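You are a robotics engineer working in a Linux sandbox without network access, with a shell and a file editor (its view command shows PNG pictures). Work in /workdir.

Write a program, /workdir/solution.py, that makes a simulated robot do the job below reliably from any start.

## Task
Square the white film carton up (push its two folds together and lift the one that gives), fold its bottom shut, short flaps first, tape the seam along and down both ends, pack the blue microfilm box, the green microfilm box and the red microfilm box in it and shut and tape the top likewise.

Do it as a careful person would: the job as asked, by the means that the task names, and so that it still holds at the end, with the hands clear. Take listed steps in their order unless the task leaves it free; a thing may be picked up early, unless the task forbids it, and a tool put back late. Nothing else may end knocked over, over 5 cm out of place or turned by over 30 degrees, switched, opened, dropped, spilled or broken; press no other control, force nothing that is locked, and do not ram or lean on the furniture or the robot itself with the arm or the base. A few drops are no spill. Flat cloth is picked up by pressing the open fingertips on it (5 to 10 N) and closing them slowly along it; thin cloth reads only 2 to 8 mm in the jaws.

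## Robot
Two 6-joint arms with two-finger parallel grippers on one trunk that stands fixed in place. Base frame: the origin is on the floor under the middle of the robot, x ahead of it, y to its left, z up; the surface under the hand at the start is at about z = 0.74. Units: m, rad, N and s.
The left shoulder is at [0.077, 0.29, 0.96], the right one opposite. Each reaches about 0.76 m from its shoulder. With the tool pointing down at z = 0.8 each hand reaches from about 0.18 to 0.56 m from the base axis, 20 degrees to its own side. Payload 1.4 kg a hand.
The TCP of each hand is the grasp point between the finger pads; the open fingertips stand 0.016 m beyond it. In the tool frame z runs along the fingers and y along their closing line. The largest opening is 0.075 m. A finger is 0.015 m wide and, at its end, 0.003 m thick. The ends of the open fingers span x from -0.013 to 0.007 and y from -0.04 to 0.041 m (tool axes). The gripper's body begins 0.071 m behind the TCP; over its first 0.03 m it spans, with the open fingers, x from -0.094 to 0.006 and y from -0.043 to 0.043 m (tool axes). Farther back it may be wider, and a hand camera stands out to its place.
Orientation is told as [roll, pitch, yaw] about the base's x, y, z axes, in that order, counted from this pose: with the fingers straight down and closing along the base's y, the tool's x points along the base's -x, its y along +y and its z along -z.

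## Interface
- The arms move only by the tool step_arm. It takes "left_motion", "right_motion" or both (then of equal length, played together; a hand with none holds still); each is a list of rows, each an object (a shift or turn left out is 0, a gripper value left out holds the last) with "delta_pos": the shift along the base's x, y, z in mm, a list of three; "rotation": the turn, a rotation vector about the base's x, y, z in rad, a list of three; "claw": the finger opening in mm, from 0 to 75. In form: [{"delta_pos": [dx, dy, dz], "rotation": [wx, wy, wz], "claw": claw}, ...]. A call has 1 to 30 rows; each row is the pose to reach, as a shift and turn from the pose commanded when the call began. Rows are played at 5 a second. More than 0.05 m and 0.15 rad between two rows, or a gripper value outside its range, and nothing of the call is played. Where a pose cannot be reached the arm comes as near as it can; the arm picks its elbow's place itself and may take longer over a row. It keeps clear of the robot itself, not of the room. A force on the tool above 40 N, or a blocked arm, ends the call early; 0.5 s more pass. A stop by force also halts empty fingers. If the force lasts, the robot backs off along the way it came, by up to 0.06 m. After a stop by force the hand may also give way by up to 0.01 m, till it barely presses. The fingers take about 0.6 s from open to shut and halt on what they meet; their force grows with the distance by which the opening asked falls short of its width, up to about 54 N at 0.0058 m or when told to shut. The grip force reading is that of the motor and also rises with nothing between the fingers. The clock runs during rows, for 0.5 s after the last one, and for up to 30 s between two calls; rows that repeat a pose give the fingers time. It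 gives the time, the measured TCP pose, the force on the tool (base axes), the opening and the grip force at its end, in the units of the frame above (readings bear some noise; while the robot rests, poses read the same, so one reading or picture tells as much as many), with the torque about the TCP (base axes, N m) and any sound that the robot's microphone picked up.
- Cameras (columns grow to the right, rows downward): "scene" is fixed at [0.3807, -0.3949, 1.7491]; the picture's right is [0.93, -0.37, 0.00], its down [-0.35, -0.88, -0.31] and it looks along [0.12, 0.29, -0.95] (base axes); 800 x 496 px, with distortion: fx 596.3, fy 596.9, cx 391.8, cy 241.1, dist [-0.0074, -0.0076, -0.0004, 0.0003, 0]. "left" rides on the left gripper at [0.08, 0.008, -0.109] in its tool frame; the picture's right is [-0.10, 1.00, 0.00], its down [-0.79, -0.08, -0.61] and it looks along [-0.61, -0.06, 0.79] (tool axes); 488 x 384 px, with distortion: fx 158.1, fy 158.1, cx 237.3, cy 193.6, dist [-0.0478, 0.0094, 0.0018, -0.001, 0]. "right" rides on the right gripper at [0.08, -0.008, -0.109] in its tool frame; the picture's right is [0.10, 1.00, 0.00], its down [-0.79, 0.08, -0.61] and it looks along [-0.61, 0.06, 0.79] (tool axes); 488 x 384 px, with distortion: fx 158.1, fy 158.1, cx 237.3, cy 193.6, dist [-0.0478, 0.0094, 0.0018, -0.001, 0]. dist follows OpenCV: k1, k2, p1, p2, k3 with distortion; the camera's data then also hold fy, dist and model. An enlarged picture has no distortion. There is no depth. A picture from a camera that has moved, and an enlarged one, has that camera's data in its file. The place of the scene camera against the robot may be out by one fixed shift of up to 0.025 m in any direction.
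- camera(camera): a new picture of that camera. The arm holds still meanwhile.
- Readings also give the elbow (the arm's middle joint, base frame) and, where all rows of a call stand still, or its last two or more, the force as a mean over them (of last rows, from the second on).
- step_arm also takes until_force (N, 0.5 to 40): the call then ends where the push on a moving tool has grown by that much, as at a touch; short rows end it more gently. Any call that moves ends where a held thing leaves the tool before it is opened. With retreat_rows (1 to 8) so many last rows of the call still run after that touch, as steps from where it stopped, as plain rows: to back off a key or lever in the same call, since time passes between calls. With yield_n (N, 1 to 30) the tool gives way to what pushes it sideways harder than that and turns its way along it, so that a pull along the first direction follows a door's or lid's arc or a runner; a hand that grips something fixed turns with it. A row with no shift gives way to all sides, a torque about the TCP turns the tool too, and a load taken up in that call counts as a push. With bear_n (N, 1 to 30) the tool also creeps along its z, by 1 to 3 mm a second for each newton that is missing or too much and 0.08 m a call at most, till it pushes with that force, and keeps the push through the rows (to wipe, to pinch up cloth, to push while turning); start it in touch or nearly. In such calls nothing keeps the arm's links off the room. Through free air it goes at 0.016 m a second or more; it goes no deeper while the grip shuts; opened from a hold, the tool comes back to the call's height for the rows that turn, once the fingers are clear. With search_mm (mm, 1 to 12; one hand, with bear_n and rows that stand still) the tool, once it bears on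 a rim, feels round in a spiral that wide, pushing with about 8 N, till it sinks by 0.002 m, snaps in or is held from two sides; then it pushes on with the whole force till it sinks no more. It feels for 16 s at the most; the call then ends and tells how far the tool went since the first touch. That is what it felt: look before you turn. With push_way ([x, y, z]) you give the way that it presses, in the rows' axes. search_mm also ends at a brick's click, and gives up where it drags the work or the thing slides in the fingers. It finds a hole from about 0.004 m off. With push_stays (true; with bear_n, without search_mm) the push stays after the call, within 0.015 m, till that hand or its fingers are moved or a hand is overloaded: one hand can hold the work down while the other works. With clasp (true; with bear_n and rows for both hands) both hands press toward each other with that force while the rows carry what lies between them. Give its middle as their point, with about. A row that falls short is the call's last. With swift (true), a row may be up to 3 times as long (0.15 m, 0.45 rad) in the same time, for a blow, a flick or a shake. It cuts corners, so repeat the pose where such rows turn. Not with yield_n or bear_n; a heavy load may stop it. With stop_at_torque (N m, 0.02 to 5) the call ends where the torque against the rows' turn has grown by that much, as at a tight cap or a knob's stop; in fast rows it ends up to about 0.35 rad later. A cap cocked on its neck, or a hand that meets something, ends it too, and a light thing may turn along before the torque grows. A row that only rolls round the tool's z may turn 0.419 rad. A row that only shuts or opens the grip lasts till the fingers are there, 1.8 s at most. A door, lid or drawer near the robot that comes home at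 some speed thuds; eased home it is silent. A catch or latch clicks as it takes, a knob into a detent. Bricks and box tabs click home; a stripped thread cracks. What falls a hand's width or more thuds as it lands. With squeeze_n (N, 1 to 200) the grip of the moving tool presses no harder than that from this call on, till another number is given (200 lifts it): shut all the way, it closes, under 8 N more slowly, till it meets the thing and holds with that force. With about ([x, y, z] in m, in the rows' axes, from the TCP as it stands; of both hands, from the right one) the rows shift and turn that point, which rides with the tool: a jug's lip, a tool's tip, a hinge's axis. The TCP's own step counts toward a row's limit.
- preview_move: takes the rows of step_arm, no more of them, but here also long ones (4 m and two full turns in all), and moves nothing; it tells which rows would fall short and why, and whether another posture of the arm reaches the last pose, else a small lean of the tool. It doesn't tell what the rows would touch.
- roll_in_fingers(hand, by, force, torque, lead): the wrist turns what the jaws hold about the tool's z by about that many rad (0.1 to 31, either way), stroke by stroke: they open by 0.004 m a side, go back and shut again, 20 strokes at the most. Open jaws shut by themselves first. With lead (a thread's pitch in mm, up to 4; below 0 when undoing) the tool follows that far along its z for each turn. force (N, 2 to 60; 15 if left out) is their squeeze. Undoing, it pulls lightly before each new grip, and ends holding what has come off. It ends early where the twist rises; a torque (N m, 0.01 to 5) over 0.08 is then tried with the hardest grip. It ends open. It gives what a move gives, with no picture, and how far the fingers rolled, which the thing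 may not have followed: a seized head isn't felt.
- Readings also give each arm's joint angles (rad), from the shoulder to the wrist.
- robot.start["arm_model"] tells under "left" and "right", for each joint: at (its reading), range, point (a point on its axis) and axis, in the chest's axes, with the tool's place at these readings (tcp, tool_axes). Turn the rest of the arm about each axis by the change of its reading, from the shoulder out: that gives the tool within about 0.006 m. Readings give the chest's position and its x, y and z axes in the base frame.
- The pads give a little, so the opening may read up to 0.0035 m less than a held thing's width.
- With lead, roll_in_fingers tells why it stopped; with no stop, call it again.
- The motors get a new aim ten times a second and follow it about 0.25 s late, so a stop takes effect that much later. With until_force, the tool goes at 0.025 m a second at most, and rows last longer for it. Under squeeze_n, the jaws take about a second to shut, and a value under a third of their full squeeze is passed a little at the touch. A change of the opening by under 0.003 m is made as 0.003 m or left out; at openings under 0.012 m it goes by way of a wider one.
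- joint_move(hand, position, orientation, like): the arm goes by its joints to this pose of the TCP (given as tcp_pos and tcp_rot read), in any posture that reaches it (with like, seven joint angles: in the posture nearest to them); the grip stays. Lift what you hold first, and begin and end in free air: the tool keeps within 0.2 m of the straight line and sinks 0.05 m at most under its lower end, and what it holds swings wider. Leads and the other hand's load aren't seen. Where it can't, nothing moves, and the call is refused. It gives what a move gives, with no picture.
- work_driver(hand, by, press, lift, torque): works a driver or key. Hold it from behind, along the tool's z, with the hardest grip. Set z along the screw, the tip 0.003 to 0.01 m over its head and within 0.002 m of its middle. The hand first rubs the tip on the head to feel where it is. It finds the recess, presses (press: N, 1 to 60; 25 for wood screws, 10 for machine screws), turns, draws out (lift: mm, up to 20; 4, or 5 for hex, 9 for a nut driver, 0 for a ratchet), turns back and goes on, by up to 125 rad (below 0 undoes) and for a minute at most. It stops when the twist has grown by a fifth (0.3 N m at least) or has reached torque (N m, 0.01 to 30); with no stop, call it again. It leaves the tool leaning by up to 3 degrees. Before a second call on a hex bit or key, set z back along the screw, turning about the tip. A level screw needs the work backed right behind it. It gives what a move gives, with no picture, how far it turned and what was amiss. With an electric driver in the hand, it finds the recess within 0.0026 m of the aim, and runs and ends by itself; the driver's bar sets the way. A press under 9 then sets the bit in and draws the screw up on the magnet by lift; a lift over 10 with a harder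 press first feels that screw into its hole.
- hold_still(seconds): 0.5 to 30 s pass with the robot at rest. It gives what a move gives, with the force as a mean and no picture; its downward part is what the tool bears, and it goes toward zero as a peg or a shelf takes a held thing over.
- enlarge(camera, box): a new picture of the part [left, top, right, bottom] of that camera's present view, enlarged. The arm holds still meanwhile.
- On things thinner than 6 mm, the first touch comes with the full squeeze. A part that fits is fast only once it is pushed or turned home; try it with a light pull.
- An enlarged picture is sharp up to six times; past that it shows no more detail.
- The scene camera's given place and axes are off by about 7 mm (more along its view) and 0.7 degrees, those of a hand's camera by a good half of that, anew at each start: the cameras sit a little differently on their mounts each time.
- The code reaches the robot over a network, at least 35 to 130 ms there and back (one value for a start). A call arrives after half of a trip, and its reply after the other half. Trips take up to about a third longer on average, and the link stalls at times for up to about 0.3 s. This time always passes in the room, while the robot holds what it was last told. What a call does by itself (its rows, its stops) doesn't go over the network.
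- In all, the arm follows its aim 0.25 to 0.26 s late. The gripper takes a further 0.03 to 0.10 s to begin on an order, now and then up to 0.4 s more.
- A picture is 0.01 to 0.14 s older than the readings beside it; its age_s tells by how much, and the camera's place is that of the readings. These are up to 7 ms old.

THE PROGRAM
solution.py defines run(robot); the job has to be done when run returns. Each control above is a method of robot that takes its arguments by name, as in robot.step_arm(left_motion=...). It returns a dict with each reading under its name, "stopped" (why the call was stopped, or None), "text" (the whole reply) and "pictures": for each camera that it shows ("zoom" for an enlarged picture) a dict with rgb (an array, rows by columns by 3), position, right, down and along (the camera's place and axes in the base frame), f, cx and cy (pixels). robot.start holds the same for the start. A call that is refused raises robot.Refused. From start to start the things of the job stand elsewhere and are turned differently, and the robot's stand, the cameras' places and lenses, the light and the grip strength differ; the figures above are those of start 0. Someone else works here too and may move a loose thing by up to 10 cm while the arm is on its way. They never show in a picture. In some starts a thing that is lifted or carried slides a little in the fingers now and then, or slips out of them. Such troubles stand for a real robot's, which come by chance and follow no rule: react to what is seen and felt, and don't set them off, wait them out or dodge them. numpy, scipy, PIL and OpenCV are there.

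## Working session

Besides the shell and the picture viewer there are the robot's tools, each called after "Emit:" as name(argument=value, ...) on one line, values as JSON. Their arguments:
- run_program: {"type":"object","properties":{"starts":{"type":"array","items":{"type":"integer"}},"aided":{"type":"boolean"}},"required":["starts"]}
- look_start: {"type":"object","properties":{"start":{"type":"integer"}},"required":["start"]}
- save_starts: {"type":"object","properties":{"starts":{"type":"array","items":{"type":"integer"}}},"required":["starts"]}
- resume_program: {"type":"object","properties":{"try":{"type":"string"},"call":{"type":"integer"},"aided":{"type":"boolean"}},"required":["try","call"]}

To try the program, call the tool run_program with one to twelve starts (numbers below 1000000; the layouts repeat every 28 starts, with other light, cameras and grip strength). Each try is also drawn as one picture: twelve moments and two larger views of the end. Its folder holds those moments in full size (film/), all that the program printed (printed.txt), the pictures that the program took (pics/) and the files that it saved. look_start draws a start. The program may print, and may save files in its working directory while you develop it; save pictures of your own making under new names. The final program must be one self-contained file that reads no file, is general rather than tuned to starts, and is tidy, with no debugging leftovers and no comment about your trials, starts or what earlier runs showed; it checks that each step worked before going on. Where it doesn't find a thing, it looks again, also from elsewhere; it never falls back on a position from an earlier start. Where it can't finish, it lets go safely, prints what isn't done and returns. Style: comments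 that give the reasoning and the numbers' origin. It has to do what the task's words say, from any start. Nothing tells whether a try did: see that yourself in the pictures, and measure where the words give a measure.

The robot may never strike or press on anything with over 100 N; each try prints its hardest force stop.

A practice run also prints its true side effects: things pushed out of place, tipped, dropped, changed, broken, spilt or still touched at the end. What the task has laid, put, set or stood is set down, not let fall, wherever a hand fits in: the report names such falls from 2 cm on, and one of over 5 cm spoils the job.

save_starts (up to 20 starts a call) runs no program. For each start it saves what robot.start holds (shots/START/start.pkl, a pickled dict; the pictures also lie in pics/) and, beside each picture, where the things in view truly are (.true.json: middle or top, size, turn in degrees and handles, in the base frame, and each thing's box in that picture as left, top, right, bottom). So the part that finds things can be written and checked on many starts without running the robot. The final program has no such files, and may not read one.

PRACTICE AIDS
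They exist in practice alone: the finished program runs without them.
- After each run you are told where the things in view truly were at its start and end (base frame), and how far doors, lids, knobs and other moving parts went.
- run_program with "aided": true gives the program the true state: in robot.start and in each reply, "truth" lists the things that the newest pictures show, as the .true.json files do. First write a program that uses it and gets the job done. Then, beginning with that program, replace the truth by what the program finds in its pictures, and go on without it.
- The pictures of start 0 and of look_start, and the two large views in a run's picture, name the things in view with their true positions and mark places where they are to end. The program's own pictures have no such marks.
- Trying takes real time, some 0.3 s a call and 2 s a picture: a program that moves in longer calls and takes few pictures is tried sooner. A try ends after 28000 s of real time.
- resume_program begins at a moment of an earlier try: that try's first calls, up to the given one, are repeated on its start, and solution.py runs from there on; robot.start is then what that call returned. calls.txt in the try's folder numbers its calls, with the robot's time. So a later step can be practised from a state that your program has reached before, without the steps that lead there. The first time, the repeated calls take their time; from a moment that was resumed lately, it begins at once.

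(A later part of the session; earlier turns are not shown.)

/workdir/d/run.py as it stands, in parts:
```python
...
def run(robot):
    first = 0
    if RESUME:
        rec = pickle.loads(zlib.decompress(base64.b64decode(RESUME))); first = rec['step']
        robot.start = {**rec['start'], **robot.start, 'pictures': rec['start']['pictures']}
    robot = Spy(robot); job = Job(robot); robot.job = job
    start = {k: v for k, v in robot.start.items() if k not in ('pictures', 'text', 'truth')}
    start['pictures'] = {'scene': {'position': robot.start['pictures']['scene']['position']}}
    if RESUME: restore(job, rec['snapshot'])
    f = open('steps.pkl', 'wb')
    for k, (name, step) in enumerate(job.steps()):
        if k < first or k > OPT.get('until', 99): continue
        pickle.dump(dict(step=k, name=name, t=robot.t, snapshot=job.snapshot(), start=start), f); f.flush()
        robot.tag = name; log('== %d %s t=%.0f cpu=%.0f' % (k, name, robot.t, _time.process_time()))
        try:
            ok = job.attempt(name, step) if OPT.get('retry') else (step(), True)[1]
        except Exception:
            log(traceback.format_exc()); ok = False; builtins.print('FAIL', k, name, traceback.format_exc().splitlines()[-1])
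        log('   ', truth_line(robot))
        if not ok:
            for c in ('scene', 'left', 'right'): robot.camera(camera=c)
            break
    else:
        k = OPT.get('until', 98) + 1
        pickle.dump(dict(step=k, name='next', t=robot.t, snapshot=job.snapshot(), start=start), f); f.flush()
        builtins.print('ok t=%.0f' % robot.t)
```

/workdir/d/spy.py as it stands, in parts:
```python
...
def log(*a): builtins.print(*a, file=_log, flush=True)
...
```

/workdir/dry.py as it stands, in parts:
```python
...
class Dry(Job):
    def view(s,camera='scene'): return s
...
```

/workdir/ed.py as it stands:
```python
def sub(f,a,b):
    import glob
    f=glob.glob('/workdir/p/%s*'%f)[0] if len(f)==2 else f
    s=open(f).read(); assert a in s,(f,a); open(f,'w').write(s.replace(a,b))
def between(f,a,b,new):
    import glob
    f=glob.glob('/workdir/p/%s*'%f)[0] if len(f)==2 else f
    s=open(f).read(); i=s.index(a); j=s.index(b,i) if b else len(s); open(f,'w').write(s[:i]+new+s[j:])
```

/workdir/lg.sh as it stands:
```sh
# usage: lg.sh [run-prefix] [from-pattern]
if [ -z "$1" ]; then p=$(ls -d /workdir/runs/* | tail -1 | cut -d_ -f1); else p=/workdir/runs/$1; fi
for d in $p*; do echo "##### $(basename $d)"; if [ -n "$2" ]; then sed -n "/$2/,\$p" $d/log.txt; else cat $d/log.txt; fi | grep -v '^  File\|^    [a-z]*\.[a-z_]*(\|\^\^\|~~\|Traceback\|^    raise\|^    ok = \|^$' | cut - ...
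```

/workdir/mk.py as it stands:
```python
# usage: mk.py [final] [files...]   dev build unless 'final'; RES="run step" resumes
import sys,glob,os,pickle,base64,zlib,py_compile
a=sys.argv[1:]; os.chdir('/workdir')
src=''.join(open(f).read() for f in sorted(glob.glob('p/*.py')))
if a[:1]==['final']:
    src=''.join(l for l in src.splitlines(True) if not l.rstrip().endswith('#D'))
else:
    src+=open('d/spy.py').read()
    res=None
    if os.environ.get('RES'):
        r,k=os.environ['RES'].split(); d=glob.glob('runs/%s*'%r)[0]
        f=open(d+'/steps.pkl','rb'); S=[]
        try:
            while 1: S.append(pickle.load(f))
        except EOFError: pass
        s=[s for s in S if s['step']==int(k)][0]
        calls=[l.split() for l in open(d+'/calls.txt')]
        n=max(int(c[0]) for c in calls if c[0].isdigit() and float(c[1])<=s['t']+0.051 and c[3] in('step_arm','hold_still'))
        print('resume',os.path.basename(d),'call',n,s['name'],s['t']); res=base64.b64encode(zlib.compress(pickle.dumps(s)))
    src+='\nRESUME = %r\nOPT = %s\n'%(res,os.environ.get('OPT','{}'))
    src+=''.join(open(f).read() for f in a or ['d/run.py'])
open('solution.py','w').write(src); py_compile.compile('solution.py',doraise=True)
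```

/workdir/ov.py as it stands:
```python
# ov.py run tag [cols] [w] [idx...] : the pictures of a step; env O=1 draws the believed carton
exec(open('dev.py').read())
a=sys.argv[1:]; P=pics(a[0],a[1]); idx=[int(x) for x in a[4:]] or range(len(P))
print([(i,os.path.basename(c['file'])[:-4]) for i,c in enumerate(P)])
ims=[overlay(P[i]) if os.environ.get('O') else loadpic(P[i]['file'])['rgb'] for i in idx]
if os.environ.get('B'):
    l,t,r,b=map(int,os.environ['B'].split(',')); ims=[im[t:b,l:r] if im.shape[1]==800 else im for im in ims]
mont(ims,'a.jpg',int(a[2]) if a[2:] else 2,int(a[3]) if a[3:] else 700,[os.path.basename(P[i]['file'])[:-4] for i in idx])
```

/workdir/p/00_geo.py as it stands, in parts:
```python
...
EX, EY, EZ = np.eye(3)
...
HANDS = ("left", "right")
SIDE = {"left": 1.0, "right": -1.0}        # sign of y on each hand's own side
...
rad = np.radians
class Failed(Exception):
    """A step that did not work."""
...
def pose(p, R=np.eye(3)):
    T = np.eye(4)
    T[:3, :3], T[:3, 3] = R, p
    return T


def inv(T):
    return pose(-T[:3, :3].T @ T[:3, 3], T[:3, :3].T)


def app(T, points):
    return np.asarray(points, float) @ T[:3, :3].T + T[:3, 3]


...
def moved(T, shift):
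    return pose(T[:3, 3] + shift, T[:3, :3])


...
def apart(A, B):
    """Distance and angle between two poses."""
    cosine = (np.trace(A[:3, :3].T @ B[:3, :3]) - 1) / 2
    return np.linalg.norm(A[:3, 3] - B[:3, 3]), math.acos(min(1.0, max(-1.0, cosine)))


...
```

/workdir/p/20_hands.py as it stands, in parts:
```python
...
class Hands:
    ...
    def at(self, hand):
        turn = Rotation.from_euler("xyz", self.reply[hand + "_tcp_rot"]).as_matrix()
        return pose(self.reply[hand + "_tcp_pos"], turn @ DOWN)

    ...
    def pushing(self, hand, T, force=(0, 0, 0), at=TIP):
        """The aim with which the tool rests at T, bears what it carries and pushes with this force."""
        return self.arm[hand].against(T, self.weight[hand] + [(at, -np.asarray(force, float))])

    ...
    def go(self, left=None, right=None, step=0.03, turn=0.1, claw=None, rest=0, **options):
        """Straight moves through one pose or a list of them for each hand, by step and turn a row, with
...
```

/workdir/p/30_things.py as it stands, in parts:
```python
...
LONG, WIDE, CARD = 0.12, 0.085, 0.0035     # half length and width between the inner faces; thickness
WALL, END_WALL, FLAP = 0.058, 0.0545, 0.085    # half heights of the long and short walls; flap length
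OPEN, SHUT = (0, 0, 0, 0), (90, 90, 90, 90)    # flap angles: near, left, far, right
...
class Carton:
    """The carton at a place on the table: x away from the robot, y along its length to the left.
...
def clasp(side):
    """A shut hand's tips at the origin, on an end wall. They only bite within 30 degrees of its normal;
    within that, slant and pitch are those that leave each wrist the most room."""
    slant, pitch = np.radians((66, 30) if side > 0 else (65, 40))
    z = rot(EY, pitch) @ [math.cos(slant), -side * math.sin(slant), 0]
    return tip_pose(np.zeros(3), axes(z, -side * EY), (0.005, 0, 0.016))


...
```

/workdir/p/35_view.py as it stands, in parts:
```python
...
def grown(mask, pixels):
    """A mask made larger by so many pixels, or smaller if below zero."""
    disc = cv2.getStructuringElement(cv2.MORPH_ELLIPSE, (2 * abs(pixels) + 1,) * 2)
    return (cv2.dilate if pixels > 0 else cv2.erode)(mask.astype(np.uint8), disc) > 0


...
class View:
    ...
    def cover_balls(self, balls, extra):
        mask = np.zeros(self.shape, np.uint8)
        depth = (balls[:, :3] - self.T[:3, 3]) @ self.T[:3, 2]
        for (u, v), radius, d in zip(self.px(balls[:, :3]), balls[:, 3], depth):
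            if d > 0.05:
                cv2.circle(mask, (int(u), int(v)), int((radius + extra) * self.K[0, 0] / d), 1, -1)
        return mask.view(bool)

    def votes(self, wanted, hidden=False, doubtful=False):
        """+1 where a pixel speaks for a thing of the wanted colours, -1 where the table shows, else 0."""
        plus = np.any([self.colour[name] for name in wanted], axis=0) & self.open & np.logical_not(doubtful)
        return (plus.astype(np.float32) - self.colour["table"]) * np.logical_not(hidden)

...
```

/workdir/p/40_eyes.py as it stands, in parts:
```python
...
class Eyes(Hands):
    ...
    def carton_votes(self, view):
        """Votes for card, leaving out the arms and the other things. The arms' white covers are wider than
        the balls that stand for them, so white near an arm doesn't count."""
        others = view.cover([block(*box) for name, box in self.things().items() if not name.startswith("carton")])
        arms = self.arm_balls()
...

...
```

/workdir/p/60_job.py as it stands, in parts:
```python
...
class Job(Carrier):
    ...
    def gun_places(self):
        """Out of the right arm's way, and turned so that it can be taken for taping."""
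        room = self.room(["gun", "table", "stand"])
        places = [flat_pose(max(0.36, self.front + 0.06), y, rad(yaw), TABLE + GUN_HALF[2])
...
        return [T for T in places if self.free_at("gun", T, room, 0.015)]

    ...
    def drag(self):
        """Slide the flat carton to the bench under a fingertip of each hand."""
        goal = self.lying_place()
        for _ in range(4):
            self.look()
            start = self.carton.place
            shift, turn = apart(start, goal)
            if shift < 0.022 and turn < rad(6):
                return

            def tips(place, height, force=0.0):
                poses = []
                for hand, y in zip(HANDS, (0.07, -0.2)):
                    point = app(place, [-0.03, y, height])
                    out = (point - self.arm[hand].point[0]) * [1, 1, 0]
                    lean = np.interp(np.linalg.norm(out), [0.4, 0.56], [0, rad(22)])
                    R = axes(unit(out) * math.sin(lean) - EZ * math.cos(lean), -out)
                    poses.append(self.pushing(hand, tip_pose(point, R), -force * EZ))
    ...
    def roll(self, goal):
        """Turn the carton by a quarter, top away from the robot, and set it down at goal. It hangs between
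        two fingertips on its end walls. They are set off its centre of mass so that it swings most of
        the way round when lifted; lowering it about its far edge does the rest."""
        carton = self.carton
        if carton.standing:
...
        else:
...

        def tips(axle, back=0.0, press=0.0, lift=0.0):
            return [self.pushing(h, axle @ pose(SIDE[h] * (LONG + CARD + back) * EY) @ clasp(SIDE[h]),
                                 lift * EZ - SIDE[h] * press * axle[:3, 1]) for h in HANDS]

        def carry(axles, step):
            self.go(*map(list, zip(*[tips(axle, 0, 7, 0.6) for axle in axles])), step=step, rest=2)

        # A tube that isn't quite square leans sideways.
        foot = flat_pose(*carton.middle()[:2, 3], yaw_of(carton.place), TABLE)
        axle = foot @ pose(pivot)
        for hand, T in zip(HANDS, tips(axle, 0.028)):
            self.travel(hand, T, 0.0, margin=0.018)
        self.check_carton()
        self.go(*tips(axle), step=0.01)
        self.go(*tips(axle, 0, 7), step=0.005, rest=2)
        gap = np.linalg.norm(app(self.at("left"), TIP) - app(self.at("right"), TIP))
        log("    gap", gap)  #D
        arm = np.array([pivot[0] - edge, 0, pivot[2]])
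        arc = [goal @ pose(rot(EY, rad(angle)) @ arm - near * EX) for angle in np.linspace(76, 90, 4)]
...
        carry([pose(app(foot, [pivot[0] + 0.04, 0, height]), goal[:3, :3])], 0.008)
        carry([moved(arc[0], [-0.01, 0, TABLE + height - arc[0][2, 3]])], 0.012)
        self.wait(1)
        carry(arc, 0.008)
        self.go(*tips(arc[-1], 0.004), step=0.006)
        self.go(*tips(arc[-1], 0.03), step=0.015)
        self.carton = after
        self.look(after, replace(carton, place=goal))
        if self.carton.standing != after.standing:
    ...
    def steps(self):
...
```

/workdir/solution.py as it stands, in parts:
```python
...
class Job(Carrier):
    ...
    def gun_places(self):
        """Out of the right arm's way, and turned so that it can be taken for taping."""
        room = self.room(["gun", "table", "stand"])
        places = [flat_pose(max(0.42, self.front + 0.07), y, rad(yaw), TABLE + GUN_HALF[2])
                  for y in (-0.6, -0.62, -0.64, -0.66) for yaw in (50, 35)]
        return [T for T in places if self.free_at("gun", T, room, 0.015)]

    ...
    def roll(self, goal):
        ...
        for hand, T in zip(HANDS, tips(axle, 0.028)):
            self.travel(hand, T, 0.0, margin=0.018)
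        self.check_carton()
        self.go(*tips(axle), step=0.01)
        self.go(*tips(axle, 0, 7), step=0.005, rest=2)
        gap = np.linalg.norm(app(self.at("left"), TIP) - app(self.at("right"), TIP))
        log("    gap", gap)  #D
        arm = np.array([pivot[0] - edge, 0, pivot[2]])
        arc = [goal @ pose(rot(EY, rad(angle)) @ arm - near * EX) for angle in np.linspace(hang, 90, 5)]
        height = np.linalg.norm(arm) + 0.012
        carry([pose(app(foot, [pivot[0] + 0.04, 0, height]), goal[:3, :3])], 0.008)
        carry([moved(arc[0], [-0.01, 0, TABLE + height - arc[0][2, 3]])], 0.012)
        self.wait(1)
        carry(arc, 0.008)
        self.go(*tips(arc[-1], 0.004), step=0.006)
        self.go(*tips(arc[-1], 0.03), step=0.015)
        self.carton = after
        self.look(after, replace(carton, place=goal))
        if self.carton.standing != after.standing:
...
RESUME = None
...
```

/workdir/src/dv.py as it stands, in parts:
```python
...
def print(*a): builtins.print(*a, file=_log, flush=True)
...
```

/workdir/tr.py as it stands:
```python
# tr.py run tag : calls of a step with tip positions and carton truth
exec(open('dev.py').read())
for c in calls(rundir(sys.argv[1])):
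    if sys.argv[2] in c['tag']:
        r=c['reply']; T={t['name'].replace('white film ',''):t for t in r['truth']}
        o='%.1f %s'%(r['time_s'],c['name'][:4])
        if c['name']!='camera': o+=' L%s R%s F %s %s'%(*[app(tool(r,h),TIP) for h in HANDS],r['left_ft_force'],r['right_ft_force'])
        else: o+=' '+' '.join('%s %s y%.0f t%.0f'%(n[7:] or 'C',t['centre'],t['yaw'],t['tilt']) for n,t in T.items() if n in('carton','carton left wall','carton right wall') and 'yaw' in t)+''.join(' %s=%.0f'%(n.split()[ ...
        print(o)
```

```bash
cd /workdir && cat src/ro.py; cat dry.py lay.py; ls runs/053_start0 runs/053_start0/film
```

```text
def roll(b,F,P,edge,hang,x_end,y_end=None,p0=30,g=66,cam=(1,1),N=7):
    """F: frame on the table under the carton's middle; P: pivot (x,z) in it; edge: x of the far edge; x_end: where that edge ends"""
    def H(K,back,N=0,L=0): return [loaded(b.arm[h],K@clasp(SIDE[h],p0,g,cam=c,back=back),[(TIP,K[:3,1]*SIDE[h]*N-EZ*L)]) for h,c in zip(HANDS,cam)]
    K=F@pose([P[0],0,P[1]])
    for h,T in zip(HANDS,H(K,0.025)): b.travel(h,T,0.0,margin=0.015)
    b.go(*H(K,0.0),step=0.012); b.go(*H(K,0,N),step=0.005,rest=2); b.F('clasped',('scene',))
    v=np.array([P[0]-edge,0,P[1]]); R=np.linalg.norm(v)
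    E=pose([x_end,F[1,3] if y_end is None else y_end,0.74]); arc=[E@pose(rot(EY,rad(t))@v) for t in np.linspace(hang,90,5)]
    up=F@pose([P[0]+0.04,0,R+0.012]); over=pose([arc[0][0,3]-0.01,arc[0][1,3],0.74+R+0.012])
    def go(Ks,**k): L=[H(k_,0,N,0.6) for k_ in Ks]; b.go([l[0] for l in L],[l[1] for l in L],**k)
    go([up],step=0.008); b.F('lifted',('scene',)); go([over],step=0.015,rest=2); b.F('over',('scene',)); b.wait(0.5);  b.F('over',('scene',))
    go(arc,step=0.008,rest=1); b.F('down',('scene',))
    b.go(*H(arc[-1],0.004),step=0.006); b.go(*H(arc[-1],0.025),step=0.015); b.F('set',('scene',)); print(b.tube()[:3,3]); b.world()
# kinematic dry run with perfect perception: reach, clearance and planning for given layouts
exec(open('dev.py').read())
VERB=os.environ.get('V')
def log(*a):
    if VERB: print(*a)
class Refused(Exception): pass
class Fake:
    Refused=Refused
    def __init__(s,st):
        s.start=st; s.r={k:v for k,v in st.items() if k not in('pictures',)}; s.r.update(stopped=None,text=''); s.cmd={h:tool(st,h) for h in HANDS}; s.t=0; s.reset()
    def reset(s): s.m={h:(99,None) for h in HANDS}; s.g={}; s.aa=9
    def dev_gun(s,*a): pass
    def hold_still(s,seconds): s.t+=seconds; return s.r
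    def step_arm(s,**k):
        j=s.job; room=j.room(); M={h:k[h+'_motion'] for h in HANDS if h+'_motion' in k}; base=dict(s.cmd); s.r=dict(s.r)
        for i in range(len(next(iter(M.values())))):
            s.t+=0.2
            for h,rows in M.items():
                w=rows[i]; T=pose(base[h][:3,3]+np.array(w['delta_pos'])/1e3,cv2.Rodrigues(np.array(w['rotation']))[0]@base[h][:3,:3])
                d,a=apart(T,s.cmd[h]); assert d<0.05 and a<0.15,(d,a)
                s.cmd[h]=T; q=A[h].ik(T,-0.5)
                if q is None: raise Failed('unreachable %s %s'%(h,T[:3,3]))
                mm=np.minimum(q-A[h].lo,A[h].hi-q); s.m[h]=min(s.m[h],(round(np.degrees(mm.min())),int(mm.argmin())+1))
                if 'claw' in w: s.r[h+'_width']=max(w['claw']/1e3,getattr(j,'_w',0) if 'squeeze_n' in k else 0)
                s.r[h+'_tcp_pos']=T[:3,3]; s.r[h+'_tcp_rot']=Rotation.from_matrix(T[:3,:3]@DOWN).as_euler('xyz'); s.r[h+'_joint angles']=np.insert(q,2,0)
                B=A[h].balls(q,gripper_balls(s.r[h+'_width'])); n=len(gripper_balls(0))
                keep=np.r_[gripper_balls(0)[:,2]<-0.06,np.ones(len(B)-n,bool)]
                for nme,g in zip(room.names,room.gaps(B[keep])): key=h[0]+':'+nme.split()[0]; s.g[key]=min(s.g.get(key,9),g)
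            Bs=[A[h].balls(np.array(s.r[h+'_joint angles'])[JOINTS],gripper_balls(0.02)) for h in HANDS]; s.aa=min(s.aa,ball_gap(*Bs))
        s.t+=0.5; return s.r
class Dry(Job):
    def view(s,camera='scene'): return s
    def calibrate(s): pass
    def find_carton(s,*shapes,hands=HANDS):
        if shapes: s.carton=shapes[0]
        s.step_aside(np.vstack(carton_parts(s.carton)),hands)
    def check_carton(s): pass
    def check_boxes(s,v): pass
    def survey(s): s.step_aside()
    def take(s,name,choose): s._w=KINDS[name].width; Job.take(s,name,choose); s._w=0
    def catch_up(s,e): pass
    def pushing(s,hand,T,*a):
        P=Job.pushing(s,hand,T,*a); s.__dict__.setdefault('_c',[]).append((P,T)); s._c=s._c[-60:]; return P
    def at(s,hand):
        X=Job.at(s,hand)
        for P,T in s.__dict__.get('_c',[])[::-1]:
            if np.allclose(P,X,atol=1e-6): return T
        return X
    def check_tape(s): pass
    def measure_gun(s,*a): return 0.0
def spot(view,name,near=None): return near
LAY=pickle.load(open('layouts.pkl','rb'))
def dry(n,first=0,last=99,quiet=False):
    L=LAY[n]; r=Fake(start(n)); j=Dry(r); r.job=j; j.front,j.left_edge=float(os.environ.get('E',L['front'])),L['left']; j.leaflet=L['leaflet']; j.carton=Carton(L['carton'],square=FLAT); j.loose=dict(L['loose'])
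    for k,(name,step) in enumerate(j.steps()):
        if k>last: break
        r.reset(); t=time.time(); err=''
        try: step()
        except Failed as e: err='FAILED '+str(e)
        g={k:round(v*1e3) for k,v in r.g.items() if v<0.012}
        if k>=first and (not quiet or err or g or min(m[0] for m in r.m.values())<3): print(n,k,name[:22],'t=%.0f cpu=%.1f'%(r.t,time.time()-t),*[r.m[h] for h in HANDS],'arms %.0f'%(r.aa*1e3),g,err)
        if err: return j
    return j
if __name__=='__main__':
    for n in sys.argv[1].split(',') if sys.argv[1]!='all' else sorted(LAY): dry(int(n),*map(int,sys.argv[2:]))
# collect layouts from runs (belief after survey)
exec(open('dev.py').read())
LAY={}
for d in sorted(glob.glob('runs/*')):
    if os.path.exists(d+'/steps.pkl'):
        f=open(d+'/steps.pkl','rb')
        try:
            a=pickle.load(f); b=pickle.load(f)
        except EOFError: continue
        if a['step']==0:
            s=pickle.loads(b['snapshot']); LAY[int(d.split('start')[1])%28]=dict(front=s['front'],left=s['left_edge'],leaflet=s['leaflet'],carton=s['carton'][1]['place'],loose=s['loose'])
pickle.dump(LAY,open('layouts.pkl','wb')); print(sorted(LAY))
runs/053_start0:
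calls.pkl
calls.txt
film
film.png
log.txt
pics
printed.txt
solution.py
steps.pkl

runs/053_start0/film:
00_0s.png
01_16s.png
02_38s.png
03_47s.png
04_66s.png
05_93s.png
06_120s.png
07_149s.png
08_170s.png
09_227s.png
10_261s.png
11_274s.png
```

```bash
cd /workdir && python3 - <<'E'
from ed import *
between('60','''        carton = self.carton
        if carton.standing:''','''        def tips(axle, back''','''        carton = self.carton
        if carton.standing:
            pivot, edge, near = np.array([-0.055, 0, 0.125]), WIDE + CARD, WALL + FLAP
            after = Carton(goal, upper=carton.lower, lower=carton.upper)
        else:
            pivot, edge, near = np.array([-0.042, 0, 0.082]), WALL + (FLAP if carton.lower == OPEN else CARD), WIDE + CARD
            after = replace(carton, place=goal, standing=True, square=90.0)

''')
sub('60','np.linspace(hang, 90, 5)','np.linspace(76, 90, 4)')
sub('60','''        height = np.linalg.norm(arm) + 0.012
''','''        height = np.linalg.norm(arm) + 0.016
''')
sub('60','for y in (-0.6, -0.62, -0.64, -0.66) for yaw in (50, 35)]','for y in (-0.66, -0.64, -0.62) for yaw in (35, 50)]')
sub('60','max(0.42, self.front + 0.07), y','max(0.36, self.front + 0.06), y')
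sub('40','''        return view.votes(["white", "orange"], grown(others, 3) | view.cover_balls(arms, 0.008),
                          view.cover_balls(arms[arms[:, 3] >= 0.04], 0.04) | view.cover_balls(arms, 0.018))''','''        return view.votes(["white", "orange"], grown(others, 3) | view.cover_balls(arms, 0.008), grown(others, 12)
                          | view.cover_balls(arms[arms[:, 3] >= 0.04], 0.04) | view.cover_balls(arms, 0.018))''')
E
python3 dry.py 0 1; E=0.375 python3 dry.py 0 1; python3 dry.py 3 1
```

```text
0 1 moving the tape gun as t=23 cpu=0.2 (99, None) (5, 4) arms 534 {} 
0 2 moving the boxes aside t=75 cpu=2.2 (4, 4) (99, None) arms 430 {} 
0 3 pulling the flat carto t=100 cpu=0.6 (3, 4) (3, 4) arms 154 {} 
0 4 squaring the carton t=160 cpu=0.5 (5, 4) (8, 4) arms 36 {} 
0 5 standing it bottom up t=188 cpu=0.8 (13, 6) (13, 5) arms 67 {} 
0 6 lining it up t=208 cpu=0.6 (3, 4) (99, None) arms 251 {} 
0 7 folding the bottom shu t=286 cpu=1.2 (5, 4) (3, 4) arms 42 {'l:carton': -13, 'r:carton': -13} 
0 8 taping the bottom t=389 cpu=1.7 (14, 4) (5, 4) arms 23 {} 
0 9 laying it on its side t=413 cpu=0.5 (6, 4) (10, 4) arms 236 {} 
0 10 standing it upright t=428 cpu=0.2 (13, 6) (13, 5) arms 236 {} 
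0 11 drawing it to the boxe t=446 cpu=0.4 (19, 6) (99, None) arms 267 {} 
0 12 packing the boxes t=531 cpu=1.6 (11, 4) (99, None) arms 301 {'l:carton': -1} 
0 13 drawing it back t=545 cpu=0.2 (22, 4) (99, None) arms 259 {} 
0 14 folding the top shut t=621 cpu=1.1 (13, 4) (3, 4) arms 42 {'l:carton': -11, 'r:carton': -13} 
0 15 taping the top t=724 cpu=1.5 (21, 4) (5, 4) arms 32 {} 
0 16 putting the tape gun b t=749 cpu=0.5 (21, 4) (21, 4) arms 503 {} 
0 1 moving the tape gun as t=23 cpu=0.2 (99, None) (5, 4) arms 534 {} 
0 2 moving the boxes aside t=57 cpu=1.6 (4, 4) (99, None) arms 427 {} FAILED no grip reaches the blue box
3 1 moving the tape gun as t=22 cpu=0.2 (99, None) (6, 4) arms 533 {} 
3 2 moving the boxes aside t=75 cpu=2.4 (9, 4) (99, None) arms 420 {} 
3 3 pulling the flat carto t=104 cpu=0.6 (3, 4) (4, 4) arms 127 {} 
3 4 squaring the carton t=168 cpu=0.5 (5, 4) (4, 4) arms 35 {} 
3 5 standing it bottom up t=200 cpu=0.9 (12, 6) (4, 4) arms 87 {} 
3 6 lining it up t=215 cpu=0.4 (12, 4) (99, None) arms 258 {} 
3 7 folding the bottom shu t=292 cpu=1.2 (12, 5) (4, 4) arms 42 {'l:carton': -13, 'r:carton': -13} 
3 8 taping the bottom t=395 cpu=1.7 (14, 4) (5, 4) arms 23 {} 
3 9 laying it on its side t=423 cpu=0.5 (5, 4) (4, 4) arms 237 {} 
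3 10 standing it upright t=444 cpu=0.3 (13, 6) (4, 4) arms 236 {} 
3 11 drawing it to the boxe t=462 cpu=0.5 (19, 6) (99, None) arms 298 {} 
3 12 packing the boxes t=547 cpu=1.6 (6, 4) (99, None) arms 338 {'l:carton': -1} 
3 13 drawing it back t=561 cpu=0.2 (22, 4) (99, None) arms 273 {} 
3 14 folding the top shut t=639 cpu=1.2 (13, 4) (4, 4) arms 42 {'l:carton': -11, 'r:carton': -13} 
3 15 taping the top t=744 cpu=1.5 (21, 4) (5, 4) arms 33 {} 
3 16 putting the tape gun b t=768 cpu=0.5 (21, 4) (21, 4) arms 503 {} 
```

```bash
cd /workdir && python3 mk.py
```

```text
(no output)
```

Emit:
run_program(starts=[0,3], aided=true)

```text
start 0: the program ran to its end; ended at 363 s after 168 calls; force stops 0; side effects: none; picture: runs/054_start0/film.png
truly, at the start (base frame, m): blue microfilm box middle [0.567, 0.081, 0.789], turned -43.0 degrees; white film carton inside top [0.431, -0.14, 0.828], turned -84.0 degrees; green microfilm box middle [0.513, 0.218, 0.789], turned -129.0 degrees; red microfilm box middle [0.404, 0.153, 0.789], turned 63.0 degrees; white film carton left bottom flap middle [0.382, -0.11, 0.749], turned to 0.0 degrees (shut 90.0, open 0.0); white film carton front bottom flap middle [0.382, -0.146, 0.742], turned to 0.0 degrees (shut 90.0, open 0.0); white film carton left wall middle [0.479, -0.1, 0.749], turned to 2.0 degrees (shut 90.0, open 0.0); white film carton back bottom flap middle [0.4, -0.314, 0.752], turned to 0.0 degrees (shut 90.0, open 0.0); white film carton back wall middle [0.5, -0.304, 0.752], turned to 178.0 degrees (shut 90.0, open 0.0); white film carton left top flap middle [0.576, -0.09, 0.749], turned to 0.0 degrees (shut 90.0, open 0.0); white film carton front top flap middle [0.583, -0.124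, 0.742], turned to 0.0 degrees (shut 90.0, open 0.0); white film carton back top flap middle [0.601, -0.293, 0.752], turned to 0.0 degrees (shut 90.0, open 0.0)
truly, at the end (base frame, m): white film carton middle [0.346, -0.148, 0.884], turned -86.0 degrees; blue microfilm box middle [0.515, 0.351, 0.789], turned 86.0 degrees; white film carton inside top [0.433, -0.142, 0.936], turned -86.0 degrees; green microfilm box middle [0.343, 0.347, 0.789], turned -92.0 degrees; red microfilm box middle [0.421, 0.344, 0.789], turned 86.0 degrees; white film carton right wall middle [0.441, -0.269, 0.884], turned to 86.6 degrees (shut 90.0, open 0.0); white film carton right bottom flap middle [0.441, -0.269, 0.981], turned to 0.0 degrees (shut 90.0, open 0.0); white film carton right top flap middle [0.441, -0.269, 0.787], turned to 0.0 degrees (shut 90.0, open 0.0); white film carton front bottom flap middle [0.346, -0.148, 0.985], turned to 0.0 degrees (shut 90.0, open 0.0); white film carton back wall middle [0.52, -0.147, 0.884], turned to 93.4 degrees (shut 90.0, open 0.0); white film carton back bottom flap middle [0.52, -0.147, 0.985], turned to 0.0 degrees (shut 90.0, open 0.0); white film carton front top flap middle [0.346, -0.148, 0.783], turned to -0.1 degrees (shut 90.0, open 0.0); white film carton back top flap middle [0.519, -0.147, 0.783], turned to 0.9 degrees (shut 90.0, open 0.0); white film carton left wall middle [0.425, -0.026, 0.884], turned to 86.6 degrees (shut 90.0, open 0.0); white film carton left bottom flap middle [0.425, -0.027, 0.981], turned to 1.1 degrees (shut 90.0, open 0.0); white film carton left top flap middle [0.425, -0.026, 0.787], turned to -0.0 degrees (shut 90.0, open 0.0)
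truly, parts that move: white film carton left bottom flap turns from 90 (shut) to 0 (open) degrees: 0 at the start, 0 to 5.4 on the way, 1.1 at the end; white film carton front bottom flap turns from 90 (shut) to 0 (open) degrees: 0 at the start, 0 to 1.2 on the way, 0 at the end; white film carton left wall turns from 90 (shut) to 0 (open) degrees: 2 at the start, 2 to 132.1 on the way, 86.6 at the end; white film carton back bottom flap turns from 90 (shut) to 0 (open) degrees: 0 at the start, 0 to 0 on the way, 0 at the end; white film carton back wall turns from 90 (shut) to 0 (open) degrees: 178 at the start, 47.9 to 178 on the way, 93.4 at the end; white film carton left top flap turns from 90 (shut) to 0 (open) degrees: 0 at the start, 0 to 0 on the way, -0 at the end; white film carton front top flap turns from 90 (shut) to 0 (open) degrees: 0 at the start, -0.6 to 0.1 on the way, -0.1 at the end; white film carton back top flap turns from 90 (shut) to 0 (open) degrees: 0 at the start, 0 to 6.1 on the way, 0.9 at the end
FAIL 6 lining it up <run_path>.Failed: the carton does not follow the hand

start 3: the program ran to its end; ended at 278 s after 114 calls; force stops 0; side effects: none; picture: runs/054_start3/film.png
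truly, at the start (base frame, m): white film carton middle [0.366, -0.088, 0.742], turned -58.0 degrees; blue microfilm box middle [0.314, 0.274, 0.789], turned -16.0 degrees; white film carton inside top [0.322, -0.115, 0.828], turned -58.0 degrees; green microfilm box middle [0.409, 0.144, 0.789], turned -93.0 degrees; red microfilm box middle [0.557, 0.227, 0.789], turned 4.0 degrees; white film carton left bottom flap middle [0.265, -0.11, 0.749], turned to 0.0 degrees (shut 90.0, open 0.0); white film carton left wall middle [0.347, -0.058, 0.749], turned to 2.0 degrees (shut 90.0, open 0.0); white film carton front bottom flap middle [0.281, -0.142, 0.742], turned to 0.0 degrees (shut 90.0, open 0.0); white film carton left top flap middle [0.429, -0.006, 0.749], turned to 0.0 degrees (shut 90.0, open 0.0); white film carton front top flap middle [0.452, -0.033, 0.742], turned to 0.0 degrees (shut 90.0, open 0.0); white film carton back bottom flap middle [0.372, -0.285, 0.752], turned to 0.0 degrees (shut 90.0, open 0.0); white film carton back wall middle [0.457, -0.231, 0.752], turned to 178.0 degrees (shut 90.0, open 0.0); white film carton right bottom flap middle [0.394, -0.313, 0.745], turned to -0.0 degrees (shut 90.0, open 0.0); white film carton back top flap middle [0.543, -0.177, 0.752], turned to 0.0 degrees (shut 90.0, open 0.0)
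truly, at the end (base frame, m): white film carton middle [0.467, -0.094, 0.742], turned -92.0 degrees; blue microfilm box middle [0.301, 0.35, 0.789], turned -90.0 degrees; green microfilm box middle [0.48, 0.351, 0.789], turned -90.0 degrees; red microfilm box middle [0.401, 0.347, 0.789], turned 90.0 degrees; white film carton left wall middle [0.47, -0.001, 0.824], turned to 69.9 degrees (shut 90.0, open 0.0); white film carton left bottom flap middle [0.373, 0.002, 0.824], turned to 0.3 degrees (shut 90.0, open 0.0); white film carton back wall middle [0.465, -0.152, 0.905], turned to 110.1 degrees (shut 90.0, open 0.0); white film carton left top flap middle [0.567, -0.004, 0.824], turned to 0.0 degrees (shut 90.0, open 0.0); white film carton back bottom flap middle [0.364, -0.149, 0.905], turned to 0.2 degrees (shut 90.0, open 0.0); white film carton back top flap middle [0.567, -0.155, 0.905], turned to 0.0 degrees (shut 90.0, open 0.0); white film carton front bottom flap middle [0.366, -0.091, 0.743], turned to 1.2 degrees (shut 90.0, open 0.0); white film carton right wall middle [0.463, -0.245, 0.823], turned to 69.9 degrees (shut 90.0, open 0.0); white film carton right bottom flap middle [0.365, -0.242, 0.823], turned to -0.0 degrees (shut 90.0, open 0.0); white film carton right top flap middle [0.56, -0.247, 0.823], turned to 0.0 degrees (shut 90.0, open 0.0); leaflet middle [0.762, 0.055, 0.873], turned -89.0 degrees; red tape gun middle [0.36, -0.652, 0.769], turned 37.0 degrees
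truly, parts that move: white film carton left bottom flap turns from 90 (shut) to 0 (open) degrees: 0 at the start, 0 to 0.4 on the way, 0.3 at the end; white film carton left wall turns from 90 (shut) to 0 (open) degrees: 2 at the start, 2 to 131.5 on the way, 69.9 at the end; white film carton front bottom flap turns from 90 (shut) to 0 (open) degrees: 0 at the start, 0 to 1.2 on the way, 1.2 at the end; white film carton left top flap turns from 90 (shut) to 0 (open) degrees: 0 at the start, 0 to 0 on the way, 0 at the end; white film carton front top flap turns from 90 (shut) to 0 (open) degrees: 0 at the start, 0 to 1.2 on the way, 1.1 at the end; white film carton back bottom flap turns from 90 (shut) to 0 (open) degrees: 0 at the start, 0 to 0.2 on the way, 0.2 at the end; white film carton back wall turns from 90 (shut) to 0 (open) degrees: 178 at the start, 48.5 to 178 on the way, 110.1 at the end; white film carton right bottom flap turns from 90 (shut) to 0 (open) degrees: -0 at the start, -0 to -0 on the way, -0 at the end
FAIL 5 standing it bottom up <run_path>.Failed: the carton has not turned over
```

```bash
cd /workdir; sh lg.sh "" "== 4"
```

```text
##### 054_start0
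== 4 squaring the carton t=169 cpu=6
    check 0.001 0.005 48
    levels 0.004029940137053255 0.002938845651899946
    carton [ 0.476 -0.16  -0.12 ] 90 False 0.93 0.0
    C [0.481, -0.154, 0.742] yaw -97.0 tilt 0 lew=88 | b [0.515, 0.351, 0.789] 86 | g [0.343, 0.347, 0.789] -92 | r [0.421, 0.344, 0.789] 86 | G [0.36, -0.655, 0.769] 35
== 5 standing it bottom up t=231 cpu=7
    check 0.0 0.0 0
    gap 0.25288766339068397
    carton [ 0.431 -0.155 -0.125] 90.0 True 0.68 0.07
    C [0.348, -0.161, 0.884] yaw -97.0 tilt 90 lew=98 | b [0.515, 0.351, 0.789] 86 | g [0.343, 0.347, 0.789] -92 | r [0.421, 0.344, 0.789] 86 | G [0.36, -0.655, 0.769] 35
== 6 lining it up t=261 cpu=8
    check 0.001 0.01 12
    flap 0.0028
    carton [ 0.43  -0.151 -0.013] 90.0 True 0.76 0.01
    check 0.0 0.0 0
    flap 0.0028
    carton [ 0.426 -0.147  0.022] 90.0 True 0.74 0.01
    check 0.001 0.0 27
    flap 0.0028
    carton [ 0.43  -0.148  0.032] 90.0 True 0.77 0.01
    check 0.0 0.0 0
    flap 0.0028
    carton [ 0.43  -0.148  0.062] 90.0 True 0.77 0.01
    ("lining it up", lambda: self.slide(self.standing_place())),
<run_path>.Failed: the carton does not follow the hand
    C [0.346, -0.148, 0.884] yaw -86.0 tilt 90 lew=87 | b [0.515, 0.351, 0.789] 86 | g [0.343, 0.347, 0.789] -92 | r [0.421, 0.344, 0.789] 86 | G [0.36, -0.655, 0.769] 35
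##### 054_start3
== 4 squaring the carton t=175 cpu=6
    check 0.003 0.005 67
    levels 0.0023206996636296762 0.004531038455681813
    carton [ 0.455 -0.165 -0.04 ] 90 False 0.72 0.0
    C [0.464, -0.158, 0.742] yaw -91.0 tilt 0 lew=86 | b [0.301, 0.35, 0.789] -90 | g [0.48, 0.351, 0.789] -90 | r [0.401, 0.347, 0.789] 90 | G [0.36, -0.652, 0.769] 37
== 5 standing it bottom up t=242 cpu=7
    check 0.007 0.05 314
    gap 0.2462642757423058
    carton [ 0.461 -0.101 -0.05 ] 90 False 0.49 0.2
    ("standing it bottom up", lambda: self.roll(self.standing_place(ROLL_YAW))),
<run_path>.Failed: the carton has not turned over
    C [0.467, -0.094, 0.742] yaw -92.0 tilt 0 lew=70 | b [0.301, 0.35, 0.789] -90 | g [0.48, 0.351, 0.789] -90 | r [0.401, 0.347, 0.789] 90 | G [0.36, -0.652, 0.769] 37
```

```bash
cd /workdir && python3 tr.py 054_start0 'standing it'; echo; python3 tr.py 054_start3 'standing it'; echo; python3 tr.py 054_start0 'lining' | head -24; O=1 B=150,0,700,400 python3 ov.py 054_start3 'standing it' 2 660 0 1
```

```text
238.9 step L[ 0.467 -0.02   0.981] R[ 0.433 -0.371  0.923] F [-6.9, 1.1, 2.3] [-1.1, 1.2, -0.5]
240.9 step L[ 0.455 -0.005  0.821] R[ 0.433 -0.371  0.923] F [1.7, 0.2, 3.4] [-0.5, 0.2, -0.3]
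244.3 step L[ 0.455 -0.005  0.821] R[ 0.419 -0.308  0.819] F [0.4, 0.7, 1.2] [0.3, -0.3, 1.3]
244.3 came C [0.481, -0.154, 0.742] y-97 t0 lew=88 riw=88 baw=92
245.6 step L[ 0.455 -0.029  0.82 ] R[ 0.425 -0.283  0.818] F [-2.1, 5.5, 3.1] [0.0, -6.7, -2.2]
247.0 step L[ 0.453 -0.031  0.821] R[ 0.424 -0.282  0.818] F [1.3, 11.2, 2.2] [-1.2, -6.8, 1.2]
251.7 step L[ 0.488 -0.034  0.95 ] R[ 0.467 -0.286  0.955] F [2.0, 8.2, -3.1] [-0.9, -7.1, -1.4]
254.5 step L[ 0.379 -0.03   0.951] R[ 0.361 -0.284  0.956] F [3.9, 7.2, -3.0] [-0.9, -4.7, 0.3]
256.0 hold L[ 0.379 -0.031  0.951] R[ 0.361 -0.284  0.956] F [3.5, 7.6, -3.2] [-0.3, -5.6, 0.1]
259.4 step L[ 0.433 -0.036  0.933] R[ 0.419 -0.285  0.932] F [-2.2, 11.2, 4.3] [-3.9, -7.1, 3.8]
260.4 step L[ 0.435 -0.031  0.923] R[ 0.419 -0.29   0.924] F [2.8, -1.0, -3.5] [2.6, -1.1, 0.1]
261.3 step L[ 0.438 -0.006  0.923] R[ 0.417 -0.316  0.922] F [0.8, -1.5, -1.9] [-3.3, 5.2, 2.4]
261.3 came C [0.348, -0.161, 0.884] y-97 t90 lew=98 riw=98 baw=82

249.3 step L[ 0.523 -0.042  0.973] R[ 0.022 -0.518  1.003] F [-3.4, 0.9, -0.6] [-0.9, 0.0, -0.2]
252.9 step L[ 0.423 -0.011  0.82 ] R[ 0.022 -0.518  1.003] F [-1.2, 1.4, 3.6] [0.3, -0.4, 0.4]
256.6 step L[ 0.423 -0.011  0.82 ] R[ 0.413 -0.317  0.822] F [0.0, -0.2, 2.0] [-1.4, 3.1, 2.8]
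256.6 came C [0.464, -0.158, 0.742] y-91 t0 riw=86 lew=86 baw=94
258.1 step L[ 0.423 -0.036  0.82 ] R[ 0.414 -0.292  0.817] F [-0.3, 4.9, 1.7] [1.1, -8.0, -4.2]
259.5 step L[ 0.419 -0.041  0.82 ] R[ 0.41  -0.287  0.817] F [1.0, 2.8, -1.5] [-1.5, -0.8, 0.1]
264.1 step L[ 0.461 -0.044  0.957] R[ 0.448 -0.286  0.955] F [0.2, 2.0, -2.8] [0.6, -3.4, -2.8]
266.7 step L[ 0.373 -0.034  0.958] R[ 0.362 -0.279  0.956] F [1.1, 1.3, -1.7] [2.1, -3.2, -2.1]
268.2 hold L[ 0.373 -0.034  0.958] R[ 0.362 -0.279  0.956] F [2.9, 0.8, -2.0] [1.6, -3.5, -2.1]
271.6 step L[ 0.431 -0.038  0.927] R[ 0.418 -0.282  0.923] F [-2.6, 2.8, 0.8] [-2.6, 1.0, -0.2]
272.6 step L[ 0.436 -0.031  0.922] R[ 0.418 -0.289  0.923] F [-0.7, -0.3, -1.7] [2.7, -4.3, -2.1]
273.6 step L[ 0.439 -0.005  0.922] R[ 0.415 -0.314  0.923] F [1.6, -2.7, -2.5] [-1.8, 4.3, 1.2]
277.2 step L[ 0.439 -0.005  0.922] R[ 0.023 -0.518  1.002] F [1.6, -0.7, -2.3] [-0.2, -2.6, 2.4]
277.2 came C [0.467, -0.094, 0.742] y-92 t0 lew=70 baw=110 riw=70
277.2 came C [0.467, -0.094, 0.742] y-92 t0 lew=70 baw=110 riw=70
277.2 came C [0.467, -0.094, 0.742] y-92 t0 lew=70 baw=110 riw=70
277.2 came C [0.467, -0.094, 0.742] y-92 t0 lew=70 baw=110 riw=70

268.6 step L[ 0.415 -0.029  1.039] R[ 0.417 -0.316  0.922] F [2.1, -4.9, 5.4] [-1.0, 2.0, -0.1]
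268.6 came C [0.348, -0.161, 0.884] y-97 t90 riw=98 lew=98 baw=82
270.6 step L[ 0.457 -0.036  0.996] R[ 0.417 -0.316  0.922] F [-3.8, 4.0, -1.1] [-1.1, 1.0, -0.8]
273.5 step L[ 0.458 -0.037  0.995] R[ 0.417 -0.316  0.922] F [-0.6, 0.9, -0.3] [0.0, 0.8, 0.4]
274.5 hold L[ 0.458 -0.037  0.995] R[ 0.417 -0.316  0.922] F [-0.8, 0.6, -0.6] [-0.9, 1.4, 1.3]
276.5 step L[ 0.432 -0.039  0.994] R[ 0.417 -0.316  0.922] F [-0.8, 3.3, 0.0] [0.3, 1.6, 0.8]
277.6 step L[ 0.435 -0.039  0.994] R[ 0.417 -0.316  0.922] F [-3.0, 4.3, -0.1] [0.3, 2.5, 1.2]
278.8 step L[ 0.435 -0.039  0.993] R[ 0.417 -0.316  0.922] F [-3.1, 4.6, 0.7] [-1.2, 1.5, 0.7]
279.9 step L[ 0.436 -0.039  0.994] R[ 0.417 -0.316  0.922] F [-2.4, 4.3, 0.2] [-0.3, 1.8, 0.3]
280.7 step L[ 0.436 -0.039  0.994] R[ 0.417 -0.316  0.922] F [-0.2, -0.1, 0.1] [-0.4, 1.7, -0.2]
282.0 step L[ 0.436 -0.04   0.995] R[ 0.417 -0.316  0.922] F [-0.4, 1.0, -1.7] [-0.3, 1.2, 0.2]
283.4 step L[ 0.394 -0.041  1.036] R[ 0.417 -0.316  0.922] F [1.7, -2.4, -0.4] [-0.3, 1.2, 0.4]
288.7 step L[0.216 0.456 1.005] R[ 0.417 -0.316  0.922] F [2.7, 2.8, 1.9] [0.1, 0.5, 0.2]
288.7 came C [0.347, -0.149, 0.884] y-90 t90 riw=89 baw=91 lew=89
294.1 step L[ 0.399 -0.027  1.041] R[ 0.417 -0.316  0.922] F [0.5, 0.6, 0.3] [-0.3, 1.6, 0.0]
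294.1 came C [0.347, -0.149, 0.884] y-90 t90 riw=89 lew=89 baw=91
296.0 step L[ 0.442 -0.028  0.996] R[ 0.417 -0.316  0.922] F [-1.2, -0.1, 1.0] [-0.1, 0.8, 0.3]
299.1 step L[ 0.442 -0.028  0.994] R[ 0.417 -0.316  0.922] F [1.9, -1.9, 1.5] [-0.6, 0.8, -0.5]
300.1 hold L[ 0.442 -0.028  0.994] R[ 0.417 -0.316  0.922] F [0.6, -2.4, 1.1] [-0.9, 1.1, -0.1]
301.5 step L[ 0.433 -0.037  0.995] R[ 0.417 -0.316  0.922] F [-2.7, 3.5, 1.1] [-0.5, 1.2, 0.3]
302.6 step L[ 0.434 -0.037  0.995] R[ 0.417 -0.316  0.922] F [-2.2, 3.6, 0.2] [-0.3, 1.1, 0.0]
303.8 step L[ 0.434 -0.037  0.995] R[ 0.417 -0.316  0.922] F [-2.5, 2.8, -0.9] [-0.5, 0.5, -1.0]
304.9 step L[ 0.434 -0.037  0.995] R[ 0.417 -0.316  0.922] F [-2.7, 2.9, 0.3] [0.2, 0.7, 0.4]
305.7 step L[ 0.433 -0.036  0.994] R[ 0.417 -0.316  0.922] F [1.1, -1.4, 1.0] [-0.3, 0.6, 0.4]
[(0, '126_scene'), (1, '137_scene'), (2, '138_scene'), (3, '139_left'), (4, '140_right')]
```

View /workdir/v/a.jpg

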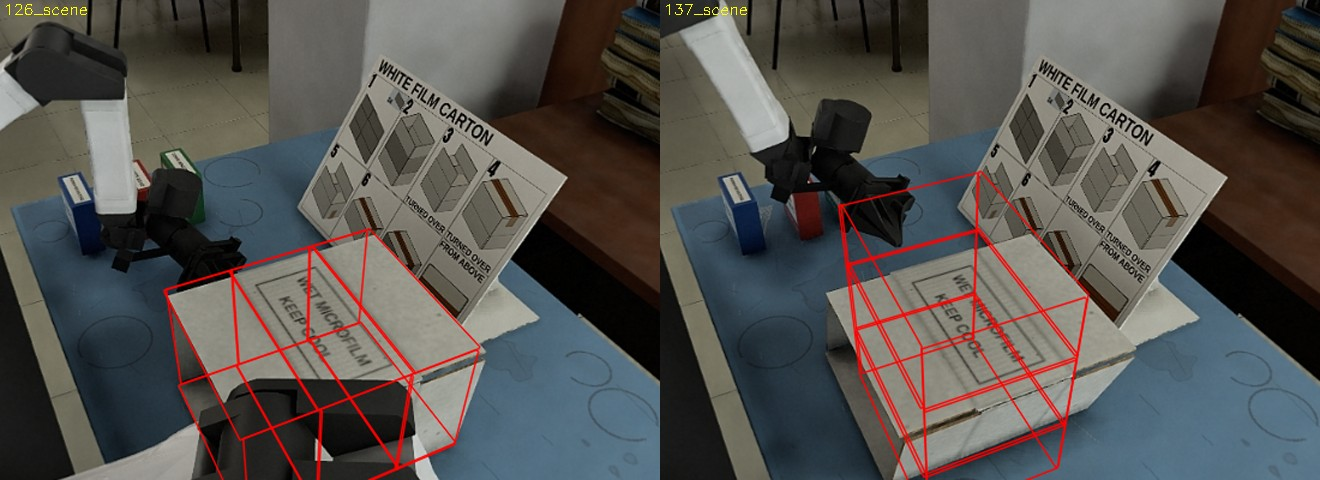

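```bash
cd /workdir && python3 - <<'E'
from ed import *
between('mk.py',"    res=None","    src+='\\nRESUME",'''    res={}
    for item in filter(None,os.environ.get('RES','').split(';')):
        r,k=item.split(); d=glob.glob('runs/%s*'%r)[0]
        f=open(d+'/steps.pkl','rb'); S=[]
        try:
            while 1: S.append(pickle.load(f))
        except EOFError: pass
        s=[s for s in S if s['step']==int(k)][0]
        calls=[l.split() for l in open(d+'/calls.txt')]
        n,t=max((int(c[0]),float(c[1])) for c in calls if c[0].isdigit() and float(c[1])<=s['t']+0.051 and c[3] in('step_arm','hold_still'))
        print('resume',os.path.basename(d),'call',n,s['name'],s['t'],t); res[t]=base64.b64encode(zlib.compress(pickle.dumps(s)))
''')
sub('d/run.py','''    if RESUME:
        rec = pickle.loads(zlib.decompress(base64.b64decode(RESUME))); first''','''    resumed = robot.start['time_s'] > 1
    if resumed:
        rec = pickle.loads(zlib.decompress(base64.b64decode(RESUME[min(RESUME, key=lambda t: abs(t - robot.start['time_s']))]))); first''')
sub('d/run.py','if RESUME: restore','if resumed: restore')
between('60','        def tips(axle, back','        # A tube that','''        def tips(axle, back=0.0, press=0.0, lift=0.0):
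            return [self.pushing(h, axle @ pose(SIDE[h] * (span / 2 + back) * EY) @ clasp(SIDE[h]),
                                 lift * EZ - SIDE[h] * press * axle[:3, 1]) for h in HANDS]

        def carry(axles, step):
            self.go(*map(list, zip(*[tips(axle, 0, 7, 0.6) for axle in axles])), step=step, rest=2)

        span = 2 * (LONG + CARD)
''')
between('60','''        self.go(*tips(axle, 0, 7), step=0.005''','''        arm = np.array([pivot[0] - edge''','''        # The fingertips are not quite where they are read, so they close in till the carton stops them.
        for _ in range(5):
            self.go(*tips(axle, 0, 7), step=0.005, rest=2)
            left, right = (app(inv(axle) @ self.at(h) @ inv(clasp(SIDE[h])), np.zeros(3)) for h in HANDS)
            span, before = left[1] - right[1], span
            log("    span", span, left, right, self.reply["left_ft_force"], self.reply["right_ft_force"])  #D
            if span > before - 0.002:
                break
        if abs(span - 2 * (LONG + CARD)) > 0.022:
            raise Failed("the fingertips have not met the carton's end walls")
''')
sub('60','''        for _ in range(4):
            start, top = self.carton.place, self.carton.top()
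            shift, turn = apart(start, goal)
            if shift < 0.012 and turn < rad(2.5):
                return
            change, room = goal @ inv(start), self.room(["carton"])
''','''        for slack in (1, 1, 1.5, 2):
            start, top = self.carton.place, self.carton.top()
            shift, turn = apart(start, goal)
            if shift < 0.014 * slack and turn < rad(2.5) * slack:
                return
            # The flap bends by about 5 mm before the carton follows.
            change = moved(goal, np.clip(goal[1, 3] - start[1, 3], -0.005, 0.005) * EY) @ inv(start)
            room = self.room(["carton"])
''')
E
head -5 runs/054_start0/calls.txt; RES="054_start0 6;054_start3 5" python3 mk.py
```

```text
1 3.6 s step_arm
2 8.2 s step_arm
3 8.2 s camera
4 11.5 s step_arm
5 12.6 s hold_still
resume 054_start0 call 108 lining it up 261.3 261.3
resume 054_start3 call 96 standing it bottom up 241.5 241.5
```

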